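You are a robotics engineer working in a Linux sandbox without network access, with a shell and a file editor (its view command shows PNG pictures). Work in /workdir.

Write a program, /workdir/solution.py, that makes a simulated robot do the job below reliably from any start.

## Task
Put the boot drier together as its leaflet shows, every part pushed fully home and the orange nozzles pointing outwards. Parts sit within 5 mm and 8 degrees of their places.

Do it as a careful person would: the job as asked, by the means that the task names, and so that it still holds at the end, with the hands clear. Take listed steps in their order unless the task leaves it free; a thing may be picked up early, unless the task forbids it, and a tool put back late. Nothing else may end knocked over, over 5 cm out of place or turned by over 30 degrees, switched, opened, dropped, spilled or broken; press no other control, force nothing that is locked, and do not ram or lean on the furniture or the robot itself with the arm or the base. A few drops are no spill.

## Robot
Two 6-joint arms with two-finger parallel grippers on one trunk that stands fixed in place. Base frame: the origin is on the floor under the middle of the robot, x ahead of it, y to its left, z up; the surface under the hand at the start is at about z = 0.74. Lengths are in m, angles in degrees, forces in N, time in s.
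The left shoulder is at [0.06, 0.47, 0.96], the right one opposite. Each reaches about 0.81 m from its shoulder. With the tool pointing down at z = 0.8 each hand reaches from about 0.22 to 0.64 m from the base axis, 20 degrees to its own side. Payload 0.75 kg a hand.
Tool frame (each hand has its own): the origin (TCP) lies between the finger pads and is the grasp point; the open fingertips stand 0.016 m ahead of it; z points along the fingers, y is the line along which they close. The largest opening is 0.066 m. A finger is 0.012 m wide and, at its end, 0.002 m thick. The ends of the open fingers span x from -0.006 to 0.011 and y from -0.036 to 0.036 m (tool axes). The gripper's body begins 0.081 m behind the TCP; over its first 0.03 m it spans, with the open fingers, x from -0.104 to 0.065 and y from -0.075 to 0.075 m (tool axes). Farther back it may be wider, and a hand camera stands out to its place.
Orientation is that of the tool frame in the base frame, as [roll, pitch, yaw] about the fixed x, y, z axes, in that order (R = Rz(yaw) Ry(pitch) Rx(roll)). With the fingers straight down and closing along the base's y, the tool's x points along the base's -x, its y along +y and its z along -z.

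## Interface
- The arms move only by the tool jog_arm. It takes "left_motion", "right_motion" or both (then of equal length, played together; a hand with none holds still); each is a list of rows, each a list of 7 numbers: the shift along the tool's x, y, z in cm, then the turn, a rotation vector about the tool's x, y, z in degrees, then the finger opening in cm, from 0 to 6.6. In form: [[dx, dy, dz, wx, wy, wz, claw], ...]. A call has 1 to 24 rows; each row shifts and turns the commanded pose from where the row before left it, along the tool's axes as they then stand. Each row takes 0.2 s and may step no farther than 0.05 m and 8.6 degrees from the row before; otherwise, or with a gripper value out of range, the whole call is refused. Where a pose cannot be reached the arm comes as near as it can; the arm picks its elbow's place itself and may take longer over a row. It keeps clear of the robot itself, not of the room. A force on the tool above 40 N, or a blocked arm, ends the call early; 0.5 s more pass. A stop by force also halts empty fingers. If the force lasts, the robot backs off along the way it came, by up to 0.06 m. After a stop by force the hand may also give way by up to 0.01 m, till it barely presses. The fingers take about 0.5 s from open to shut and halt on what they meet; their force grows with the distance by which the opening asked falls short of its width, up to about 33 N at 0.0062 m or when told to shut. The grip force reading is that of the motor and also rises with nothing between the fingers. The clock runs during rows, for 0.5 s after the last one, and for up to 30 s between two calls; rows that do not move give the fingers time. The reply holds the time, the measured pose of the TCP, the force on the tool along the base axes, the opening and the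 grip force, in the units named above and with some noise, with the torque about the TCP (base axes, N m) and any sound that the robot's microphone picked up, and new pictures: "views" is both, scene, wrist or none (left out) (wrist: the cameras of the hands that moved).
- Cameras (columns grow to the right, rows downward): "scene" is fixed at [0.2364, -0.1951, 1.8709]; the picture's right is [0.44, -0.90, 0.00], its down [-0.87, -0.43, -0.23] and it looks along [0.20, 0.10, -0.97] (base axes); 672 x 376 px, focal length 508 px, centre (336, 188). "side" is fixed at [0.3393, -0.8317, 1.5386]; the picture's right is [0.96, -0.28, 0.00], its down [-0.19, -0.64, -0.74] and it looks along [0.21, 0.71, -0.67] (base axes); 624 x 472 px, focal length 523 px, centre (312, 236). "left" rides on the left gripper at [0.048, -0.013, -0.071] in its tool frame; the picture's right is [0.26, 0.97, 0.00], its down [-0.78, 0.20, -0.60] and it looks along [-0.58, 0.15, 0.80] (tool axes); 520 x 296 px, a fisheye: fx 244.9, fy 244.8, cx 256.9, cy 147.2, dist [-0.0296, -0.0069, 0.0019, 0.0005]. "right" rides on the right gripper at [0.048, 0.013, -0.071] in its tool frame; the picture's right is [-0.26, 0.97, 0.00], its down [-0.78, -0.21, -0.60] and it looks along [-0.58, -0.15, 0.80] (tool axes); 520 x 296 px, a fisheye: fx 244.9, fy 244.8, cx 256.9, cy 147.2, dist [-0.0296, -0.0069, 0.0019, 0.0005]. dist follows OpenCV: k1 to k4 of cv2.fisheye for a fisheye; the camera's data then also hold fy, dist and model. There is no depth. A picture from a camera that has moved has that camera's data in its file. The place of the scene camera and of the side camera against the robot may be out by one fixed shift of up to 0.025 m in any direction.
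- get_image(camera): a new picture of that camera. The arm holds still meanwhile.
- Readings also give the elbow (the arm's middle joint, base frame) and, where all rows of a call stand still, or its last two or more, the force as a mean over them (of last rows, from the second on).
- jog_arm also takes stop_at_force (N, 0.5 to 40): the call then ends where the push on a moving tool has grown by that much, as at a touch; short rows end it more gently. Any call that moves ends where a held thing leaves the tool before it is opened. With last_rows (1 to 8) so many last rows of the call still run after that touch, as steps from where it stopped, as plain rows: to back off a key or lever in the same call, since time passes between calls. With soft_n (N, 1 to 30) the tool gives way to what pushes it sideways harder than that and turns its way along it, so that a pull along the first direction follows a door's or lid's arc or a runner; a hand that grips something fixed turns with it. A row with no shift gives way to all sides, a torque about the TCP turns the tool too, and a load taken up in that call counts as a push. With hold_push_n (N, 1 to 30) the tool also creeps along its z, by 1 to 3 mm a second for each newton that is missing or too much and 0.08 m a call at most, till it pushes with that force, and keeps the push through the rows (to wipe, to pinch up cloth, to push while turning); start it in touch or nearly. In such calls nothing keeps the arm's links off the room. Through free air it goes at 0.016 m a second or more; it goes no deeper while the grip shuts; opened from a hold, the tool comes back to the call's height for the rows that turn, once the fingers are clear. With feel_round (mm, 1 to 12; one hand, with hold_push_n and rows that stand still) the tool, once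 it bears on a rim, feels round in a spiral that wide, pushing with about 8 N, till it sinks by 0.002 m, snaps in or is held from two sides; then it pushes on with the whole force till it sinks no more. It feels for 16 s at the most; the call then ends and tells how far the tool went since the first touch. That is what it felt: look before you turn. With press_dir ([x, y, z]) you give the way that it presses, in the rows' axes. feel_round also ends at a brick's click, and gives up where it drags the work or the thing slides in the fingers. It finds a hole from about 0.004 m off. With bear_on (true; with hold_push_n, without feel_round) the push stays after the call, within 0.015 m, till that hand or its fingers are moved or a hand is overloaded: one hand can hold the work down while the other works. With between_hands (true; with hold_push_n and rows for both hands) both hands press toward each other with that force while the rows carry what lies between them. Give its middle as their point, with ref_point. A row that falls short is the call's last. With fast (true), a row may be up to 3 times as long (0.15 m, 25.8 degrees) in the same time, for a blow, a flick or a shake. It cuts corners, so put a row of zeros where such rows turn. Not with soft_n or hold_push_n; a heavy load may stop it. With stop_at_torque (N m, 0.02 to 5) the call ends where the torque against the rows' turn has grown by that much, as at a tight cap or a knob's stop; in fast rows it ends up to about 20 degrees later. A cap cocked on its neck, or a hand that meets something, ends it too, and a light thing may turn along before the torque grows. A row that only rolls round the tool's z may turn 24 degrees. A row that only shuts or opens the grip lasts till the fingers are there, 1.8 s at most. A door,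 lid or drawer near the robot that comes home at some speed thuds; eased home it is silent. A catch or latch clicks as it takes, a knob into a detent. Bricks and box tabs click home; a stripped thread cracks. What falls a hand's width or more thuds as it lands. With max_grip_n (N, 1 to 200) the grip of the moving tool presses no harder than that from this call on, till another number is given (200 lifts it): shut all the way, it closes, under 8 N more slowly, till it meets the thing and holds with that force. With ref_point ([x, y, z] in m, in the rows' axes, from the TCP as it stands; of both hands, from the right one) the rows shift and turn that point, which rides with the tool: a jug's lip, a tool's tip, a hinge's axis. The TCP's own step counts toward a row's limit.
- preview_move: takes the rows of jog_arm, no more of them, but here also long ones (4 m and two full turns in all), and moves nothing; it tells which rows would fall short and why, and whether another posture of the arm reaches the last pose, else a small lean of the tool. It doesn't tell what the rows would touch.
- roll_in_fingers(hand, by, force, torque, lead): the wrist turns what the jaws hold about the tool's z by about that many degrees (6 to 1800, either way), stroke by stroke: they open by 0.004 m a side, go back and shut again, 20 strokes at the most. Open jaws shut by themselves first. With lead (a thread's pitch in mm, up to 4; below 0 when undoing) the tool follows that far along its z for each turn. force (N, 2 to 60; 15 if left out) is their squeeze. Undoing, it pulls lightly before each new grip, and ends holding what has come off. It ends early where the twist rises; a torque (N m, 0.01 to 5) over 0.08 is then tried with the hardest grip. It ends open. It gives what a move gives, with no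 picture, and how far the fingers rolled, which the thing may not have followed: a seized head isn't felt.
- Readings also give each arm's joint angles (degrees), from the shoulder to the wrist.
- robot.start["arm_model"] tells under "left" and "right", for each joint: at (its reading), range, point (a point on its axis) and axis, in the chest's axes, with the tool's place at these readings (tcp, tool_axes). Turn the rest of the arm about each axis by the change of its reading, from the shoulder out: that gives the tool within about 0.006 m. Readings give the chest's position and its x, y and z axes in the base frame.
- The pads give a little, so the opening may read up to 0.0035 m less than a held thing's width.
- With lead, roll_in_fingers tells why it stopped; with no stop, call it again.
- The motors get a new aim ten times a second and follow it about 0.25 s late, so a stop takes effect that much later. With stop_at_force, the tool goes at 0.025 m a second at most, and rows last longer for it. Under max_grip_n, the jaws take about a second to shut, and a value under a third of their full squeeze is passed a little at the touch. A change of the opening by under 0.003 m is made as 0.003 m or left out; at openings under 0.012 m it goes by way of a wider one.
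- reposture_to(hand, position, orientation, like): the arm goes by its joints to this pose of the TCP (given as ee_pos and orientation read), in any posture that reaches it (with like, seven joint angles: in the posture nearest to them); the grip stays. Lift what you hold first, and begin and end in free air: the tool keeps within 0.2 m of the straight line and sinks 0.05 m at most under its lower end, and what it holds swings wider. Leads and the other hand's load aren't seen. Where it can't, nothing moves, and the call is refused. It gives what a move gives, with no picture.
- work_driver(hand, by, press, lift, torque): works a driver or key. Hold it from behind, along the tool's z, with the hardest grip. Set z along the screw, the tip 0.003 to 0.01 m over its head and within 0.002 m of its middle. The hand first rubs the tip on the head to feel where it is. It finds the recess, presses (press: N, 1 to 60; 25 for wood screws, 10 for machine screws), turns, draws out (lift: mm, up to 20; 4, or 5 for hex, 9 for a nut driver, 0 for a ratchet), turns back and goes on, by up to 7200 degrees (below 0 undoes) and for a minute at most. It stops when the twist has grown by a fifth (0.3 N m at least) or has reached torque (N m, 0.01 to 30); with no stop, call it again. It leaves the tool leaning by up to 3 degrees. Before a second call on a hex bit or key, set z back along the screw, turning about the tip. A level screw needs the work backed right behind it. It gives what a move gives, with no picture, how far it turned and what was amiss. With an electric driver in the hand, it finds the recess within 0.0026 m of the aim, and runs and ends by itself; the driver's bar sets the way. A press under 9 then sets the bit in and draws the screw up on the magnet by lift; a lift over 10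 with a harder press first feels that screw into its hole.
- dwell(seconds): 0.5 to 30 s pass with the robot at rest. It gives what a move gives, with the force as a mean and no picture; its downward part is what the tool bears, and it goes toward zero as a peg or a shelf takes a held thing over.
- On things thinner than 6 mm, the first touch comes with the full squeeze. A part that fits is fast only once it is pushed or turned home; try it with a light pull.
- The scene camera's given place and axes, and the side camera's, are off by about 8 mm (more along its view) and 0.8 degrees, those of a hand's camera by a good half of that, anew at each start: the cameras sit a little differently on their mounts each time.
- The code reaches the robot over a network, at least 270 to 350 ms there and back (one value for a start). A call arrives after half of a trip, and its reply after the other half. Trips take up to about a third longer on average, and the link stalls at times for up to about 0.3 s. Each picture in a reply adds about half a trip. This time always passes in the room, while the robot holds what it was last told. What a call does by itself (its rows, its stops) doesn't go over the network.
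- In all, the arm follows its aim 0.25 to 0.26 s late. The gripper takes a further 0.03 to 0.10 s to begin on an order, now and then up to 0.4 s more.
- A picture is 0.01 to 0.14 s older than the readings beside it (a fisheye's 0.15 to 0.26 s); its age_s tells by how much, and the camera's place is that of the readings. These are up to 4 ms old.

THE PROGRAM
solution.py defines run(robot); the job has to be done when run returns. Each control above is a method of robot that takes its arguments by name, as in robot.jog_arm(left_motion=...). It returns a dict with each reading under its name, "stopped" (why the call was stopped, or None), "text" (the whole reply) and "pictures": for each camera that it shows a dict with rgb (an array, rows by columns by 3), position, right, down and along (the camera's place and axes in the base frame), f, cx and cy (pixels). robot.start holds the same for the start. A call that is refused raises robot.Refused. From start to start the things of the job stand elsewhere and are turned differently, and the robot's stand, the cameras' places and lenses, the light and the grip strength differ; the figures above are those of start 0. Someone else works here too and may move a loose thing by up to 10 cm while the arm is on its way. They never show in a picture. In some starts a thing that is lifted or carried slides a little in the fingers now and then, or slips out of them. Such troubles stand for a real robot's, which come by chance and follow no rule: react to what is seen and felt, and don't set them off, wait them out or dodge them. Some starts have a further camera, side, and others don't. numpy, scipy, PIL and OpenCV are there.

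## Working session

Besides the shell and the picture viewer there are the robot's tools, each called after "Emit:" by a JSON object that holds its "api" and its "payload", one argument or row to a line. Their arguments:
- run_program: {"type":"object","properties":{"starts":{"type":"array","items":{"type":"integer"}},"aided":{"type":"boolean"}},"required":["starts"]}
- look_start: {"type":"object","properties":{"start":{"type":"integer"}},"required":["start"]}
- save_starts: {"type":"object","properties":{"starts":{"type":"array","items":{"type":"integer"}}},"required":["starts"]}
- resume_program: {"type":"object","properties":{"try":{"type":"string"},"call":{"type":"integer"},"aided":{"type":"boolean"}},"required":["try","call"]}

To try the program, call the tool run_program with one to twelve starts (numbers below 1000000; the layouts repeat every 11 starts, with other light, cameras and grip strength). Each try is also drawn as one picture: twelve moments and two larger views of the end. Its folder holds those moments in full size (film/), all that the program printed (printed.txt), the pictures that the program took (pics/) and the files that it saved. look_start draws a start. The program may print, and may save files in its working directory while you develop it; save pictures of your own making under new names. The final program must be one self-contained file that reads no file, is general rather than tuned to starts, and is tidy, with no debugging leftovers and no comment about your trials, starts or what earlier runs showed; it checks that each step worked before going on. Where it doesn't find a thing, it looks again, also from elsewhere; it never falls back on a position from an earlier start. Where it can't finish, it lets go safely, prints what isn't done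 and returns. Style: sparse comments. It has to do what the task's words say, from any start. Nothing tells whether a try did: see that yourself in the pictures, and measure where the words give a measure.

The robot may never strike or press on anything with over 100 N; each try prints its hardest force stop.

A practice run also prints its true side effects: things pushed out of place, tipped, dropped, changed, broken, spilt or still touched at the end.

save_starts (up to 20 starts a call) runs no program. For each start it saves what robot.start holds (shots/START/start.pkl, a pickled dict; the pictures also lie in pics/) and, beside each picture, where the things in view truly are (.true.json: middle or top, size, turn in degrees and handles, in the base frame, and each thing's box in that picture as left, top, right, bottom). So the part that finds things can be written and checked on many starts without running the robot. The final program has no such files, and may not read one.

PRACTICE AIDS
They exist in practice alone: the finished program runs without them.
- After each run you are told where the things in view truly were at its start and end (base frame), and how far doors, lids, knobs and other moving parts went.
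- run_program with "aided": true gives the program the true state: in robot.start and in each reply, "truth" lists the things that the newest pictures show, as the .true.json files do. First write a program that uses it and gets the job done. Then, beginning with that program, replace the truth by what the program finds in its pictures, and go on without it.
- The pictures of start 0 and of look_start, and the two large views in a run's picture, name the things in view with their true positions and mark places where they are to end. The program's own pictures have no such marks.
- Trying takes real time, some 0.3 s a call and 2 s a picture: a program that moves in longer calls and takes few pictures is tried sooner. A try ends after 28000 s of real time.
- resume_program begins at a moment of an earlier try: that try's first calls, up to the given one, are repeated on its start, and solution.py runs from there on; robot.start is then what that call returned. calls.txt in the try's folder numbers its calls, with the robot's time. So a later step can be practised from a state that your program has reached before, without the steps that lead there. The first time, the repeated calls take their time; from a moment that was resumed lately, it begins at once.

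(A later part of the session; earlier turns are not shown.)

```bash
cd /workdir; cat lib/h_job.py
```

```text
from g_plan import *
from dev import checkpoint, report, truth_of  # dev

# ---------------------------------------------------------------- the job

WORKPLACE = shift((0.298, -0.015, TABLE)) @ turn(Z, -91)
SURVEY = [(0.56, 0.04), (0.55, 0.33), (0.55, -0.25), (0.47, -0.15), (0.55, 0.22), (0.52, -0.42), (0.55, 0.45), (0.63, -0.22),
          (0.36, -0.25), (0.36, 0.25), (0.33, 0.0), (0.45, -0.56), (0.45, 0.56)]
FILTER_FOOT, SOCKET = 20.0, 17.8
SEATED = spread((0.9, 0.9, 2.5), (0.5, 0.5, 1.5))
ALIGNED = np.array([0.7, 0.7, 1.5, 14, 14, 14]) / 1000
OFFSETS = np.stack(np.meshgrid(*[np.arange(-16, 17) / 4000] * 2), -1).reshape(-1, 2)


class Trouble(Exception):
    pass


class Step:
    """One line of the leaflet: a kind of part, its place on its support (mm), and the step that it stands on."""

    def __init__(self, kind, place, below=None, yaw=0):
        self.kind, self.place, self.below, self.part = kind, shift(np.array(place) / 1000) @ turn(Z, yaw), below, None
        self.depth = (BASE_TOP - FILTER_FOOT if kind is FILTER else SOCKET) / 1000


def leaflet():
    steps = [Step(FILTER, (0, 0, FILTER_FOOT))]
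    for pipe, height, y, head in ((LONG_PIPE, LONG, 40, NOZZLE), (SHORT_PIPE, SHORT, -40, PADDLE)):
        pipes = [Step(pipe, (x, y, BASE_TOP + SPIGOT - SOCKET)) for x in (70, -70)]
        steps += pipes + [Step(head, (0, 0, height - SOCKET), below, yaw) for below, yaw in zip(pipes[::-1], (180, 0))]
    return steps


def enters(offset):
    """The chance that a part set down this far aside goes in, for each place that the opening may truly have."""
    return np.prod(np.clip((0.0018 - np.abs(OFFSETS - offset)) / 0.001, 0, 0.95), axis=-1)


class Job:
    def __init__(self, robot):
        self.world, self.steps = World(robot), leaflet()
        self.belief, self.arms = self.world.belief, self.world.arms
        self.eyes, self.calibrated = [], set()

    @property
    def base(self):
        return (self.world.of(BASE) + [None])[0]

    # ------------------------------------------------------------ moving

    def check(self, arm, moved):
        if not moved:
            raise Trouble(f"the {arm.side} arm did not get there: {arm.reply['stopped'] or 'it fell short'}")

    def go(self, arm, q, alone=True):
        if arm.adrift:
            arm.anchor()
        for other in self.arms.values():
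            if alone and other is not arm and Room(self.world, arm).near_other(q):
                self.park(other)
        path = Room(self.world, arm).route(q)
        if path is None:
            raise Trouble(f"no free way for the {arm.side} arm")
        self.check(arm, arm.follow(path))

    def park(self, arm):
        q = arm.solve(shift((0.3, np.sign(arm.chain.shoulder[1]) * 0.47, 1.08)) @ DOWN)[0]
        if np.abs(q - arm.q).max() > 5:
            self.go(arm, q, alone=False)

    def slide(self, arm, T):
        self.check(arm, arm.slide(T))

    # ------------------------------------------------------------ looking

    def look(self, arm, search=False):
        world = self.world
        if arm.held:
            self.belief.loosen(arm.held, world.slack(arm.held, 0.4, 0.7))
        view = world.shoot(arm.side)
        self.eyes.append(arm.eye.T[:3, 3])
        if arm not in self.calibrated and not arm.held and world.calibrate(arm, view):
            self.calibrated.add(arm)
        seen = world.track(view)
        for part in list(world.parts):
            if part in world.parts and part.misses >= 2 + part.seated and part is not arm.held:
                world.forget(part)
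        if search:
            world.detect(view, world.missing())
            world.map_cloth(view)
        return seen

    def inspect(self, point, reach, tilts, arms=None, search=True):
        """Looks at a point from a fresh direction, with the nearer free hand that can."""
        for arm in arms or sorted(self.arms.values(), key=lambda a: np.linalg.norm(a.chain.shoulder - point)):
            for q in viewpoints(self.world, arm, point, reach, tilts, self.eyes[-8:]) if not arm.held else ():
                if Room(self.world, arm, alone=True).route(q) is not None:
                    arm.opening = OPEN
                    self.go(arm, q)
                    return self.look(arm, search)
        return []

    def survey(self, kinds, first=()):
        """Looks about until all parts of these kinds are found and no part is in doubt. False if none was."""
        world = self.world
        near = [T[:2, 3] for kind, T in world.hints[::-1] for _ in range(3)][:6]
        spots = [*first, *near, *SURVEY, *near, *SURVEY]
        for looks in range(len(spots) + 12):
            doubtful = [p for p in world.parts if p.sightings < 1]
            if spots and any(kind in kinds for kind in world.missing()):
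                self.inspect(np.r_[spots.pop(0)[:2], TABLE + 0.045], 0.34, (20, 32, 44))
            elif doubtful:
                part = doubtful[0]
                if part not in self.inspect(apply(part.T, part.shape.middle), 0.28, (15, 30, 45)) and part in world.parts:
                    part.misses += 1
                    if part.misses >= 2 + part.seated:
                        world.forget(part)
            else:
                break
        if not world.missing():
            world.hints = []
        return looks > 0

    def begin(self):
        for side, arm in self.arms.items():
            if self.world.calibrate(arm, View(self.world.robot.start["pictures"][side], arm.eye)):
                self.calibrated.add(arm)
        for arm in sorted(self.arms.values(), key=lambda a: -abs(a.hand.T[1, 3])):
            self.park(arm)
        for arm in self.arms.values():
            self.inspect(np.r_[SURVEY[0], TABLE + 0.045], 0.34, (32, 44), [arm])
        self.survey(KINDS, SURVEY[1:3])
        self.world.map_trays()
        report(self)  # dev

    # ------------------------------------------------------------ taking and leaving

    def take(self, arm, part, k):
        """Closes a hand on a part by grasp number k. False if the part was not where it was thought to be."""
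        kind, planned = part.kind, part.T
        grasp = lambda back=0.0: part.T @ kind.grasps[k] @ shift(-Z * back)
        alike = np.abs(kind.grasps[:, :3, 1:3] - kind.grasps[k, :3, 1:3]).max((1, 2)) < 0.2
        part.shunned[arm.side] += 3 * alike
        arm.opening = OPEN
        self.go(arm, arm.solve(grasp(BACK + 0.03 * Room(self.world, arm).allows(grasp(BACK + 0.03))))[0])
        for back in (BACK * 0.6, 0.0):
            self.belief.loosen(part, self.world.slack(part, 0.5, 0.5))
            seen, moved = part in self.look(arm), gap(planned, part.T)
            if not seen or np.linalg.norm(moved[:3]) > 0.02 or np.linalg.norm(moved[3:]) > 0.15:
                part.sightings *= seen
                self.slide(arm, arm.hand.T @ shift(-Z * BACK * (0.4 - back / BACK / 1.5)))
                return False
            if arm.opening != kind.openings[k]:
                arm.grip(kind.openings[k])
            self.slide(arm, grasp(back))
            arm.settle(grasp(back), grasp(back)[:3, 3], np.array([1.5, 1.5, 1.5, 25, 25, 25]) / 1000, 2)
        trace("grasp miss", arm.miss(grasp(), grasp()[:3, 3]) * 1000)  # dev
        arm.grip(0.0)
        trace("gripped", kind.name, arm.width, kind.widths[k], arm.reply[arm.side + "_grasp_force"])  # dev
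        if not -0.005 < arm.width - kind.widths[k] < 0.003:
            self.withdraw(arm, kind.openings[k])
            part.sightings = 0
            raise Trouble(f"missed the {kind.name}")
        part.shunned[arm.side] -= 3 * alike
        return True

    def hold(self, arm, part, k):
        """From now on the part rides with the hand, flat between its pads."""
        self.belief.loosen(part, self.world.slack(part, 2, 4) + spread(0.3, 1))
        self.belief.hang(part, arm.hand)
        arm.held, part.hidden_below, part.grasp, A = part, -1.0, k, adjoint(part.kind.grasps[k])
        self.belief.assume(arm.hand, part, arm.hand.T @ inv(part.kind.grasps[k]), A @ spread((20, 0.7, 20), (1, 30, 1)) @ A.T)

    def withdraw(self, arm, opening):
        arm.relax()
        arm.grip(opening)
        self.slide(arm, arm.hand.T @ shift(-Z * BACK))

    def leave(self, arm, support, T, cov):
        """Lets go of a part that has come to stand at about T, and looks whether it stays."""
        part, arm.held = arm.held, None
        self.world.put(part, support, T, cov)
        self.withdraw(arm, part.kind.openings[part.grasp])
        self.look(arm)

    def set_down(self, arm, T):
        part = arm.held
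        trace("SET DOWN", T[:3, 3], lean(T), heading(T[:, 0]))  # dev
        self.go(arm, arm.solve(shift(Z * RISE) @ T @ inv(part.value))[0])
        self.look(arm)
        self.hover(arm, lambda: shift(Z * 0.008) @ T, 2)
        for force in (0, 3, 6):
            self.check(arm, arm.push(shift(-Z * 0.002) @ T @ inv(part.value), -Z * force, part.T[:3, 3], CREEP))
        part.rest = part.kind.rest_of(T)
        self.leave(arm, None, shift((part.T - T)[:3, 3] * [1, 1, 0]) @ T, world_spread(T, (3, 3, 1), (1, 1, 3)))

    # ------------------------------------------------------------ the base

    def base_in_place(self):
        left = gap(WORKPLACE, self.base.T)
        trace("base left", left)  # dev
        return abs(left[0]) < 0.016 and abs(left[1]) < 0.01 and abs(left[5]) < 0.1

    def fetch_base(self):
        """Draws the base a stretch over the table, toward where both hands reach all its spigots."""
        base, goal = self.base, WORKPLACE.copy()
        if gap(WORKPLACE, base.T)[1] > 0.025:
            goal[1, 3] = base.T[1, 3] - np.clip(base.T[1, 3] - goal[1, 3], -0.005, 0.005)
        arm, k, way = haulage(self.world, base, [base.T, *between(base.T, goal, 0.055)][:4])
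        if arm is None:
            raise Trouble("no hand can draw the base")
        trace("haul", arm.side, BASE.grasps[k][:3, 3], BASE.grasps[k][:3, 2], BASE.grasps[k][:3, 1], len(way))  # dev
        if self.take(arm, base, k):
            self.haul(arm, base, [*way, way[-1]])
            self.withdraw(arm, BASE.openings[k])
            self.belief.loosen(base, self.world.slack(base, 2, 2))
            self.look(arm)

    def haul(self, arm, base, way):
        hold, pull = inv(base.T) @ arm.hand.T, 8.0
        for T in way:
            before, left = arm.hand.T @ inv(hold), (T @ hold - arm.hand.T)[:3, 3] * [1, 1, 0]
            if np.linalg.norm(left) < 0.005:
                continue
            moving = arm.push(T @ hold, pull * unit(left), arm.hand.T[:3, 3], SLOW)
            pull = np.clip(pull + 300 * (T @ hold - arm.hand.T)[:3, 3] @ unit(left), 3, 22)
            base.value = base.value @ small(gap(before, arm.hand.T @ inv(hold)) * [1, 1, 0, 0, 0, 1])
            self.belief.loosen(base, self.world.slack(base, 4, 4 if moving else 10))
            self.belief.refresh()
            seen = base in self.look(arm)
            crept = gap(hold, inv(base.T) @ arm.hand.T)
            trace("hauled", (gap(base.T, T) * 1000).round(), "crept", (crept * 1000).round(), arm.force, arm.width, round(pull, 1))  # dev
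            if not (moving and seen) or np.linalg.norm(crept[:3]) > 0.0085:
                break

    # ------------------------------------------------------------ fitting

    def support(self, step):
        return step.below.part if step.below else self.base

    def seats(self, step):
        """The poses in which a step's part may end."""
        support = self.support(step)
        T = support.T @ turn(Z, 180 * (support.T[:3, 0] @ self.base.T[:3, 0] < 0)) @ step.place
        return T @ turn(Z, np.array([0, 180][:1 + step.kind.twofold]))

    def fetch(self, step):
        """Picks up a part for a step."""
        world, seats = self.world, self.seats(step)
        loose = [p for p in world.of(step.kind) if not p.seated]
        for spots in (lambda part: (), lambda part: lay_bys(world, part)):
            cost, arm, k, part = min(((*Plan(world, p, seats, spots(p)).pick(), p) for p in loose), key=lambda r: r[0])
            if cost < 1.5 * REGRASP:
                break
        trace("FETCH", step.kind.name, round(cost, 1), arm.side, part.T[:3, 3], int(lean(part.T)), step.kind.grasps[k][:3, 2], step.kind.openings[k])  # dev
        if not np.isfinite(cost):
            part.sightings = 0
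            raise Trouble(f"no way to take the {step.kind.name}")
        if self.take(arm, part, k):
            self.hold(arm, part, k)
            self.slide(arm, shift(Z * RISE) @ arm.hand.T)
            self.look(arm)

    def deliver(self, arm, step):
        """Brings the held part to its seat, or else to where it can be taken anew."""
        part, seats = arm.held, self.seats(step)
        cost, n = Plan(self.world, part, seats).place(arm)
        if not np.isfinite(cost) or part.refused:
            plan = Plan(self.world, part, seats, lay_bys(self.world, part))
            plan.left = np.where(np.arange(len(plan.left)) < len(seats), np.inf, np.minimum(plan.left, 1000))
            cost, n = plan.place(arm)
            if not np.isfinite(cost):
                raise Trouble(f"nowhere to put the {part.kind.name}")
            part.refused = False
            return self.set_down(arm, plan.places[n])
        trace("DELIVER", part.kind.name, round(cost, 1))  # dev
        seat = lambda: self.seats(step)[n]
        self.go(arm, arm.solve(shift(Z * (step.depth + 0.035)) @ seat() @ inv(part.value))[0])
        self.belief.loosen(part, self.world.slack(part, 1, 2))
        self.look(arm)
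        self.enter(arm, step, seat)
        self.press_home(arm, seat)
        part.seated, step.part = True, part
        self.leave(arm, self.support(step), seat(), SEATED)
        trace("SEATED", part.kind.name, part.sightings, (gap(seat(), part.T) * 1000).round(1), truth_of(part))  # dev

    def hover(self, arm, target, looks):
        """Brings the held part's foot to a pose, by sight."""
        part = arm.held
        for _ in range(looks):
            self.check(arm, arm.settle(target() @ inv(part.value), target()[:3, 3], ALIGNED))
            self.look(arm)
            miss = arm.miss(target() @ inv(part.value), target()[:3, 3])
            trace("hover", (miss * 1000).round(1))  # dev
            if np.all(np.abs(miss) < 1.5 * ALIGNED):
                break

    def sink(self, arm, seat, offset, force):
        """Pushes the held part straight down toward an offset from its seat, and returns the offset that it gets to."""
        part = arm.held
        self.check(arm, arm.push(seat() @ shift(offset) @ inv(part.value), -Z * force, part.T[:3, 3], CREEP))
        trace("  sink", round(offset[2] * 1000, 1), round(force), (gap(seat(), part.T) * 1000).round(1), arm.force, arm.width)  # dev
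        return gap(seat(), part.T)[:3]

    def enter(self, arm, step, seat):
        """Sets the held part into its opening; where it lands on the rim, tries the next likeliest place."""
        part, chance = arm.held, np.exp(-0.5 * (OFFSETS ** 2).sum(1) / 0.0013 ** 2)
        for attempt in range(8):
            aside = OFFSETS[np.argmax([chance @ enters(offset) for offset in OFFSETS])]
            above = lambda up: seat() @ shift((*aside, step.depth + up))
            self.hover(arm, lambda: above(0.009), 3 if attempt == 0 else 1)
            for up in (0.0055, 0.003):
                self.check(arm, arm.settle(above(up) @ inv(part.value), above(up)[:3, 3], ALIGNED, 2 if up > 0.004 else 5))
            trace("plunge", attempt, aside * 1000, (gap(seat(), part.T) * 1000).round(1), "doubt", (np.sqrt(np.diag(self.belief.doubt(self.support(step), part))) * 1000).round(1))  # dev
            checkpoint(self)  # dev
            for force in (0, 4, 12, 20)[:2 + 2 * (part.kind is FILTER or attempt > 3)]:
                at = self.sink(arm, seat, np.r_[aside, step.depth - 0.008], force)
                if at[2] < step.depth - 0.006:
                    return
            chance *= 1 - enters(at[:2])
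            self.look(arm)
            trace("  blocked", (gap(seat(), part.T) * 1000).round(1), truth_of(part), truth_of(self.support(step)))  # dev
            arm.relax()
            self.slide(arm, above(0.012) @ inv(part.value))
        part.refused = True
        raise Trouble(f"the {part.kind.name} would not go in")

    def press_home(self, arm, seat):
        """Pushes on, harder wherever the part stops, until it bears a firm push or the fingers slide on it."""
        at, force, firm = gap(seat(), arm.held.T)[:3], 4.0, min(31, arm.squeeze)
        for _ in range(25):
            before, at = at, self.sink(arm, seat, np.r_[at[:2] * 0.7, min(max(at[2] - 0.008, 0), at[2])], force)
            if at[2] < -0.0055 or np.linalg.norm(arm.force) > 35:
                break
            if before[2] - at[2] < 0.002:
                if arm.force[2] > firm or force > 48:
                    break
                force += np.clip(firm + 2 - np.linalg.norm(arm.force), 3, 12)
        self.sink(arm, seat, at, 2)

    # ------------------------------------------------------------ the whole

    def is_home(self, step):
        off = min((gap(T, step.part.T) for T in self.seats(step)), key=lambda d: np.linalg.norm(d[3:]))
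        return abs(off[2]) < 0.003 and np.linalg.norm(off[:2]) < 0.004 and np.linalg.norm(off[3:]) < 0.1

    def audit(self):
        """Takes back the steps whose parts are gone or not home. Parts that were lost with the base ride on it."""
        world, moved = self.world, []
        for step in [s for s in self.steps if s.part and self.base]:
            part, support = step.part, self.support(step)
            if support and (support is not part.parent or support in moved):
                world.put(part, support, support.T @ part.value, SEATED)
                moved.append(part)
            elif part not in world.parts:
                world.hints.append((part.kind, part.T))
                step.part = None
            elif not self.is_home(step) and not any(p.parent is part for p in world.parts):
                trace("NOT HOME", part.kind.name, part.doubted)  # dev
                if part.doubted:
                    part.seated, step.part = False, None
                part.sightings, part.doubted = 0, not part.doubted

    def recover(self):
        """Takes stock after something has gone wrong."""
        world = self.world
        for arm in self.arms.values():
            part = arm.held
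            if part:
                arm.grip(0.0)
            if part and arm.width < EMPTY:
                print(f"the {part.kind.name} slipped out of the fingers")
                arm.held, world.dropped = None, True
                world.forget(part)
                step = self.next_step(part.kind)
                world.hints += [(part.kind, self.seats(step)[0]), (part.kind, part.T)]
                for other in world.parts:
                    other.sightings *= bool(np.linalg.norm((other.T - part.T)[:2, 3]) > 0.16)
            elif not part and arm.opening == 0 and arm.width > EMPTY:
                self.withdraw(arm, min(OPEN, arm.width + 0.016))

    def next_step(self, kind=None):
        return next((s for s in self.steps if s.part is None and kind in (None, s.kind)), None)

    def advance(self):
        """Does the next thing that is needed. True once all is done."""
        self.audit()
        step, holder = self.next_step(), next((arm for arm in self.arms.values() if arm.held), None)
        if holder:
            self.deliver(holder, self.next_step(holder.held.kind))
        elif self.survey([BASE, step.kind] if step else KINDS):
            pass
        elif step is None:
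            return True
        elif self.base is None or all(p.seated for p in self.world.of(step.kind)):
            raise Trouble("a part is not to be found")
        elif step is self.steps[0] and not self.base_in_place():
            self.fetch_base()
        else:
            self.fetch(step)
        return False

    def work(self):
        troubles = 0
        for _ in range(120):
            checkpoint(self)  # dev
            try:
                if self.advance():
                    break
            except Trouble as trouble:
                print(trouble)
                trace("TROUBLE", trouble)  # dev
                troubles += 1
                self.recover()
                if troubles > 8:
                    break
        for arm in self.arms.values():
            self.park(arm)


def run(robot):
    job = Job(robot)
    job.begin()
    job.work()
```

```bash
cd /workdir; cat lib/a_geometry.py lib/e_arm.py
```

```text
from itertools import product

import cv2
import numpy as np
from scipy.sparse.csgraph import dijkstra
from scipy.spatial import ConvexHull, cKDTree
from scipy.spatial.transform import Rotation

# ---------------------------------------------------------------- geometry

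X, Y, Z = np.eye(3)


def unit(v):
    return v / np.maximum(np.linalg.norm(v, axis=-1, keepdims=True), 1e-12)


def skew(v):
    return np.array([[0, -v[2], v[1]], [v[2], 0, -v[0]], [-v[1], v[0], 0]])


def shift(p):
    T = np.zeros(np.shape(p)[:-1] + (4, 4)) + np.eye(4)
    T[..., :3, 3] = p
    return T


def turn(axis, degrees):
    K, a = np.zeros((4, 4)), np.radians(degrees)[..., None, None]
    K[:3, :3] = skew(axis)
    return np.eye(4) + np.sin(a) * K + (1 - np.cos(a)) * (K @ K)


def pose(R, p=(0, 0, 0)):
    T = shift(p)
    T[:3, :3] = R
    return T


def small(d):
    return pose(cv2.Rodrigues(np.array(d[3:], float))[0], d[:3])


def gap(A, B):
    """The shift and the rotation vector that lead from pose A to pose B, along A's axes."""
    D = inv(A) @ B
    return np.r_[D[:3, 3], Rotation.from_matrix(D[:3, :3]).as_rotvec()]


def inv(T):
    return np.linalg.inv(T)


def apply(T, P):
    return P @ T[:3, :3].T + T[:3, 3] if T.ndim == 2 else P @ T[:, :3, :3].swapaxes(1, 2) + T[:, None, :3, 3]


def adjoint(T):
    A = np.zeros((6, 6))
    A[:3, :3] = A[3:, 3:] = T[:3, :3]
    A[:3, 3:] = skew(T[:3, 3]) @ T[:3, :3]
    return A


def heading(v):
    return np.degrees(np.arctan2(v[..., 1], v[..., 0]))


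def lean(T):
    return np.degrees(np.arccos(np.clip(T[..., 2, 2], -1, 1)))


def spread(mm, degrees):
    return np.diag(np.r_[np.ones(3) * mm / 1000, np.radians(np.ones(3) * degrees)] ** 2)


def world_spread(T, mm, degrees):
    """A spread that is given along the world's axes, along those of T."""
    A = adjoint(pose(T[:3, :3].T))
    return A @ spread(mm, degrees) @ A.T


def between(A, B, step):
    d = gap(A, B)
    n = int(np.ceil(max(np.linalg.norm(d[:3]) / step, np.linalg.norm(d[3:]) * 0.3 / step, 1)))
    return np.array([A @ small(d * k / n) for k in range(1, n + 1)])


class Chain:
    """Kinematics of an arm with a spherical wrist, from its shoulder."""
    USED = [0, 1, 3, 4, 5, 6]

    def __init__(self, start, side):
        model = start["arm_model"][side]
        chest = pose(np.array(start["chest axes"]).T, start["chest position"])
        at = apply(chest, np.array([*model["point"], model["tcp"]]))
        self.shoulder, self.limits = at[1], np.array(model["range"])[self.USED]
        self.upper, self.fore, self.hand = (np.linalg.norm(at[a] - at[b]) for a, b in ((1, 3), (3, 5), (5, 7)))
        self.axis = Z * np.sign(model["axis"][0][2])
        self.bend = np.degrees(np.arccos((at[3] - at[1])[2] / self.upper)) - model["at"][1]

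    def links(self, q):
        """Poses of the upper arm, the forearm, the wrist and the tool."""
        q = np.moveaxis(q, -1, 0)
        upper = turn(self.axis, q[0]) @ turn(Y, q[1] + self.bend)
        fore = upper @ shift(Z * self.upper) @ turn(Y, q[2] - self.bend)
        wrist = fore @ shift(Z * self.fore) @ turn(self.axis, q[3]) @ turn(Y, q[4])
        return upper, fore, wrist, wrist @ turn(self.axis, q[5]) @ shift(Z * self.hand)

    def tool(self, q):
        return self.links(q)[3]

    def rates(self, q):
        """The tool's motion along its own axes for a degree of each joint."""
        D = inv(self.tool(q)) @ self.tool(q + np.eye(6) * 1e-3)
        return np.vstack([D[:, :3, 3].T, D[:, 2, 1], D[:, 0, 2], D[:, 1, 0]]) / 1e-3

    def solve(self, T):
        """Joint angles for tool poses, and the reach that is left."""
        w = T[..., :3, 3] - T[..., :3, 2] * self.hand
        d, a, b = np.linalg.norm(w, axis=-1), self.upper, self.fore
        acos = lambda c: np.degrees(np.arccos(np.clip(c, -1, 1)))
        lift = acos(w[..., 2] / d) - acos((d * d + a * a - b * b) / (2 * a * d)) - self.bend
        elbow = acos((d * d - a * a - b * b) / (2 * a * b)) + self.bend
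        M, s = turn(Y, -lift - elbow) @ turn(Z, -heading(w)) @ T, self.axis[2]
        roll = heading(M[..., 2, :2] * [-1, 1])
        return np.stack([s * heading(w), lift, elbow, s * heading(M[..., :2, 2]), acos(M[..., 2, 2]), s * roll], -1), a + b - d
from d_vision import *
from dev import trace, record  # dev

# ---------------------------------------------------------------- arms

SIDES, OPEN, EMPTY = ("left", "right"), 0.066, 0.004
DOWN = np.diag([-1.0, 1, -1, 1])
# Per joint, in degrees: how far the command stands from the reading by weight (sag), and by friction (play).
SAG_AND_PLAY = np.array([(0, 0.2), (-0.9, 0.55), (-0.6, 0.4), (0, 0.13), (0, 0.13), (0, 0.3)])
STIFFNESS = np.array([5, 5, 5, 1, 1, 0.5])  # N m per degree
FLEX = spread(1.2, 0.3)
FAST, SLOW, CREEP = 0.035, 0.01, 0.002  # m per row
# Balls (x, y, z, radius) round a finger and round the rest of the hand.
FINGER = np.array([(2, 1, 13, 4), (1.5, 3, 5, 6.5), (0.5, 6, -6, 9), (-1, 10, -20, 13), (8, 16, -38, 13), (-10, 16, -38, 13),
                   (14, 19, -55, 15), (-15, 19, -55, 15), (0, 21, -76, 22)]) / 1000
HAND = np.array([(0, y, -98, 23) for y in (-55, -28, 0, 28, 55)]
                + [(52, 0, -80, 22), (32, 0, -105, 18), (-82, 0, -105, 30), (-48, 0, -118, 22),
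                   (0, 0, -130, 38), (0, 0, -165, 35), (0, 0, -200, 42)]) / 1000
HAND_SHAPE = block_shape((-22, 22, -72, 72, -118, -81), (-104, -58, -23, 23, -128, -83), (-60, 0, -16, 16, -135, -100),
                         (-32, 32, -36, 36, -235, -115))
LINK_SHAPE = block_shape((-32, 32, -38, 38, -35, 300))


def hand_balls(T, width):
    """Centres and radii of balls round the fingers and the hand, for several poses."""
    aside = np.multiply.outer(np.ones(len(T)) * width / 2, Y)
    C = [apply(T @ shift(side * aside), FINGER[:, :3] * [1, side, 1]) for side in (1, -1)]
    return np.concatenate([*C, apply(T, HAND[:, :3])], 1), np.r_[FINGER[:, 3], FINGER[:, 3], HAND[:, 3]]


class Arm:
    """One arm: its readings, its command, and what is believed of its true pose."""

    def __init__(self, robot, side, belief):
        self.robot, self.side, self.belief = robot, side, belief
        self.chain = Chain(robot.start, side)
        self.root = belief.add(Frame(None, shift(self.chain.shoulder)), spread(3, 0.5))
        self.joints = belief.add(Joints(self.root, self.chain), np.diag([1.3, 1.3, 1.3, 2.6, 2.6, 2.6]) ** 2)
        self.hand = belief.add(Frame(self.joints, np.eye(4)), FLEX)
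        self.mount = inv(self.reading(robot.start)) @ camera_pose(robot.start["pictures"][side])
        self.eye = belief.add(Frame(self.hand, self.mount), spread(4.5, 0.5))
        self.opening, self.width, self.held, self.adrift = OPEN, None, None, True
        self.sag, self.play = SAG_AND_PLAY.T.copy()
        self.unsure = np.array([np.diag([0.3, play / 2]) ** 2 for play in self.play])
        self.read(robot.start)
        self.aim = self.q + self.sag

    @property
    def q(self):
        return self.joints.q

    def reading(self, reply):
        R = Rotation.from_euler("xyz", reply[self.side + "_orientation"], degrees=True).as_matrix()
        return pose(R, reply[self.side + "_ee_pos"])

    def stand(self, T):
        """Takes in a reading of the tool's pose."""
        q = self.chain.solve(shift(-self.chain.shoulder) @ T)[0]
        keep = np.exp(-np.linalg.norm((q - self.q) * [1, 1, 1, 0.5, 0.5, 0.3]) / 30)
        self.joints.q = q
        self.hand.value = small(gap(np.eye(4), self.hand.value) * keep)
        self.belief.loosen(self.hand, FLEX * (1 - keep ** 2), keep)
        self.belief.refresh()

    def read(self, reply):
        self.reply, self.force = reply, np.array(reply[self.side + "_contact_force"])
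        self.squeeze = reply[self.side + "_grasp_force"]
        width = reply[self.side + "_gripper_width"]
        if self.width is None or abs(width - self.width) > 0.0003:
            self.width, self.hand.shape = width, fingers_shape(width)
        self.stand(self.reading(reply))

    def tool(self, q):
        return self.root.T @ self.chain.tool(q + self.joints.value) @ self.hand.value

    def solve(self, T):
        """Readings that bring the tool to these true poses, and how much room they leave (below 0: none)."""
        q, left = self.chain.solve(inv(self.root.T) @ T @ inv(self.hand.value))
        bent = q[..., 4] - 14
        q = q - self.joints.value
        free = np.minimum(q - self.chain.limits[:, 0], self.chain.limits[:, 1] - q).min(-1) - 5
        return q, np.minimum((left - 0.005) / 0.025, np.minimum(free, bent) / 15)

    def balls(self, q, width=None):
        """Centres and radii of balls round the fingers, the hand and the forearm."""
        _, fore, _, T = (self.root.T @ link for link in self.chain.links(np.atleast_2d(q) + self.joints.value))
        C, r = hand_balls(T @ self.hand.value, self.opening if width is None else width)
        return np.concatenate([C, apply(fore, np.outer([0, 0.06, 0.12, 0.18, 0.24], Z))], 1), np.r_[r, [0.045] * 5]

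    def solids(self, q=None):
        upper, fore, _, T = (self.root.T @ link for link in self.chain.links((self.q if q is None else q) + self.joints.value))
        return [Solid(upper, LINK_SHAPE), Solid(fore, LINK_SHAPE), Solid(T, HAND_SHAPE), Solid(T, self.hand.shape)]

    def rows(self, aims):
        poses = self.chain.tool(np.array([self.aim, *aims]))
        steps = [gap(A, B) for A, B in zip(poses, poses[1:])]
        return [[*map(float, d[:3] * 100), *map(float, np.degrees(d[3:])), self.opening * 100] for d in steps]

    def jog(self, rows, **options):
        self.read(self.robot.jog_arm(**{self.side + "_motion": rows}, views="none", **options))
        if self.reply["stopped"]:
            self.aim, self.adrift = self.q + self.sag, True
        return not self.reply["stopped"] and not (self.held and self.width < EMPTY)

    def rest(self, n=1):
        return [[0.0] * 6 + [self.opening * 100]] * n

    def drive(self, aims, pace=FAST):
        """Takes the command through these joint angles. False if the arm was stopped."""
        fine = [self.aim]
        for aim in aims:
            line = self.chain.tool(np.linspace(fine[-1], aim, 9))
            moves = np.array([gap(A, B) for A, B in zip(line, line[1:])]).reshape(8, 2, 3)
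            n = (np.linalg.norm(moves, axis=2) / [pace, 3.6 * pace]).max() * 8
            fine += list(np.linspace(fine[-1], aim, int(n) + 2)[1:])
        for k in range(1, len(fine), 23):
            rows = self.rows(fine[k:k + 23])
            self.aim = fine[k:k + 23][-1]
            if not self.jog(rows + self.rest()):
                return False
            record(self)  # dev
        return True

    def aims(self, path):
        """Commands for a path of readings, with the play taken up beforehand."""
        aims, slack = [], self.aim - self.q - self.sag
        for a, b in zip([self.q, *path], path):
            before, slack = slack, np.where(np.abs(b - a) > 0.015, self.play * np.sign(b - a), slack)
            aims += [a + self.sag + slack] * bool(np.abs(slack - before).max() > 0.3) + [b + self.sag + slack]
        return aims

    def follow(self, path, pace=FAST):
        """Goes through these readings in free air, and learns sag and play from where it ends."""
        began, aims = self.q, self.aims(path)
        if not self.drive(aims, pace):
            return False
        if np.abs(self.q - path[-1]).max() > 4:
            trace("OFF", self.q - path[-1], "q", self.q, self.reply[self.side + "_joint angles"])  # dev
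            self.aim, self.adrift = self.q + self.sag, True
            return False
        way, load = np.sign(aims[-1] - path[-1] - self.sag), self.aim - self.q
        self.unsure[:, 0, 0] += (0.03 + min(0.012 * np.linalg.norm(self.q - began), 0.25)) ** 2
        for j in range(6):
            pushed = (load[j] - self.sag[j]) * way[j] > self.play[j]
            if abs(self.q[j] - began[j]) > 0.2 and abs(path[-1][j] - began[j]) > 0.015 or pushed:
                h = np.array([1, way[j]])
                gain = self.unsure[j] @ h / (h @ self.unsure[j] @ h + 0.06 ** 2)
                step = gain * np.clip(load[j] - self.sag[j] - self.play[j] * way[j], -1.2, 1.2)
                self.sag[j], self.play[j] = self.sag[j] + step[0], np.clip(self.play[j] + step[1], 0.03, 1.1)
                self.unsure[j] -= np.outer(gain, h @ self.unsure[j])
        trace("off", self.q - path[-1], "q", self.q, self.reply[self.side + "_joint angles"], level=1 + (np.abs(self.q - path[-1]).max() < 1))  # dev
        return True

    def slide(self, T, pace=SLOW):
        """Goes straight to a true pose."""
        return self.follow(self.solve(between(self.hand.T, T, 0.02))[0], pace)

    def push(self, T, force, point, pace):
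        """Goes toward a true pose in touch with something, bending the joints' springs for a force at a point."""
        J = adjoint(shift(-point) @ self.hand.T) @ self.joints.rates()
        path, bent = self.solve(between(self.hand.T, T, 0.02))[0], np.degrees(force @ J[:3]) / STIFFNESS
        if not force.any():
            return self.drive(self.aims(path), pace)
        return self.drive(path + self.sag + bent + self.play * np.clip((path[-1] - self.q) / 0.2, -1, 1), pace)

    def trim(self, T, point, tolerance):
        """A small step toward a pose, judged at a point, that spares the heavy joints a change of direction."""
        A = adjoint(shift(-point) @ self.hand.T) / tolerance[:, None]
        e, J = A @ gap(self.hand.T, T), A @ self.joints.rates()
        best = (np.inf, None)
        for mask in range(8):
            free = [j for j in range(6) if not mask >> j & 1]
            step = np.zeros(6)
            step[free] = np.linalg.solve(J[:, free].T @ J[:, free] + 0.5 * np.eye(len(free)), J[:, free].T @ e)
            crossing = np.abs(self.play * np.sign(step) - (self.aim - self.q - self.sag))[free]
            cost = np.sum((e - J @ step) ** 2) + np.sum(((0.03 + 0.15 * crossing) * np.linalg.norm(J[:, free], axis=0)) ** 2)
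            best = min(best, (cost, mask, step))
        return self.follow([self.q + best[2]], CREEP)

    def miss(self, T, point):
        """What is left to go to a pose, at a point and along the world's axes."""
        return adjoint(shift(-point) @ self.hand.T) @ gap(self.hand.T, T)

    def settle(self, T, point, tolerance, tries=3):
        for _ in range(tries):
            miss = self.miss(T, point)
            if np.all(np.abs(miss) < tolerance):
                break
            far = np.linalg.norm(miss[:3]) > 0.012 or np.linalg.norm(miss[3:]) > 0.07
            if not (self.slide(T) if far else self.trim(T, point, tolerance)):
                return False
        return True

    def relax(self):
        """Takes the command back to where the arm stands."""
        return self.drive([self.q + self.sag], SLOW)

    def anchor(self):
        """Sets the command anew, in free air, after something has shifted it."""
        aim = self.q + self.sag
        T = shift(self.chain.shoulder) @ self.chain.tool(aim)
        try:
            self.read(self.robot.reposture_to(
                hand=self.side, position=T[:3, 3].tolist(), like=np.insert(aim, 2, 0).tolist(),
                orientation=Rotation.from_matrix(T[:3, :3]).as_euler("xyz", degrees=True).tolist()))
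            self.aim, self.adrift = aim, False
        except self.robot.Refused:
            pass

    def grip(self, opening):
        self.opening = opening
        return self.jog(self.rest(3))
```

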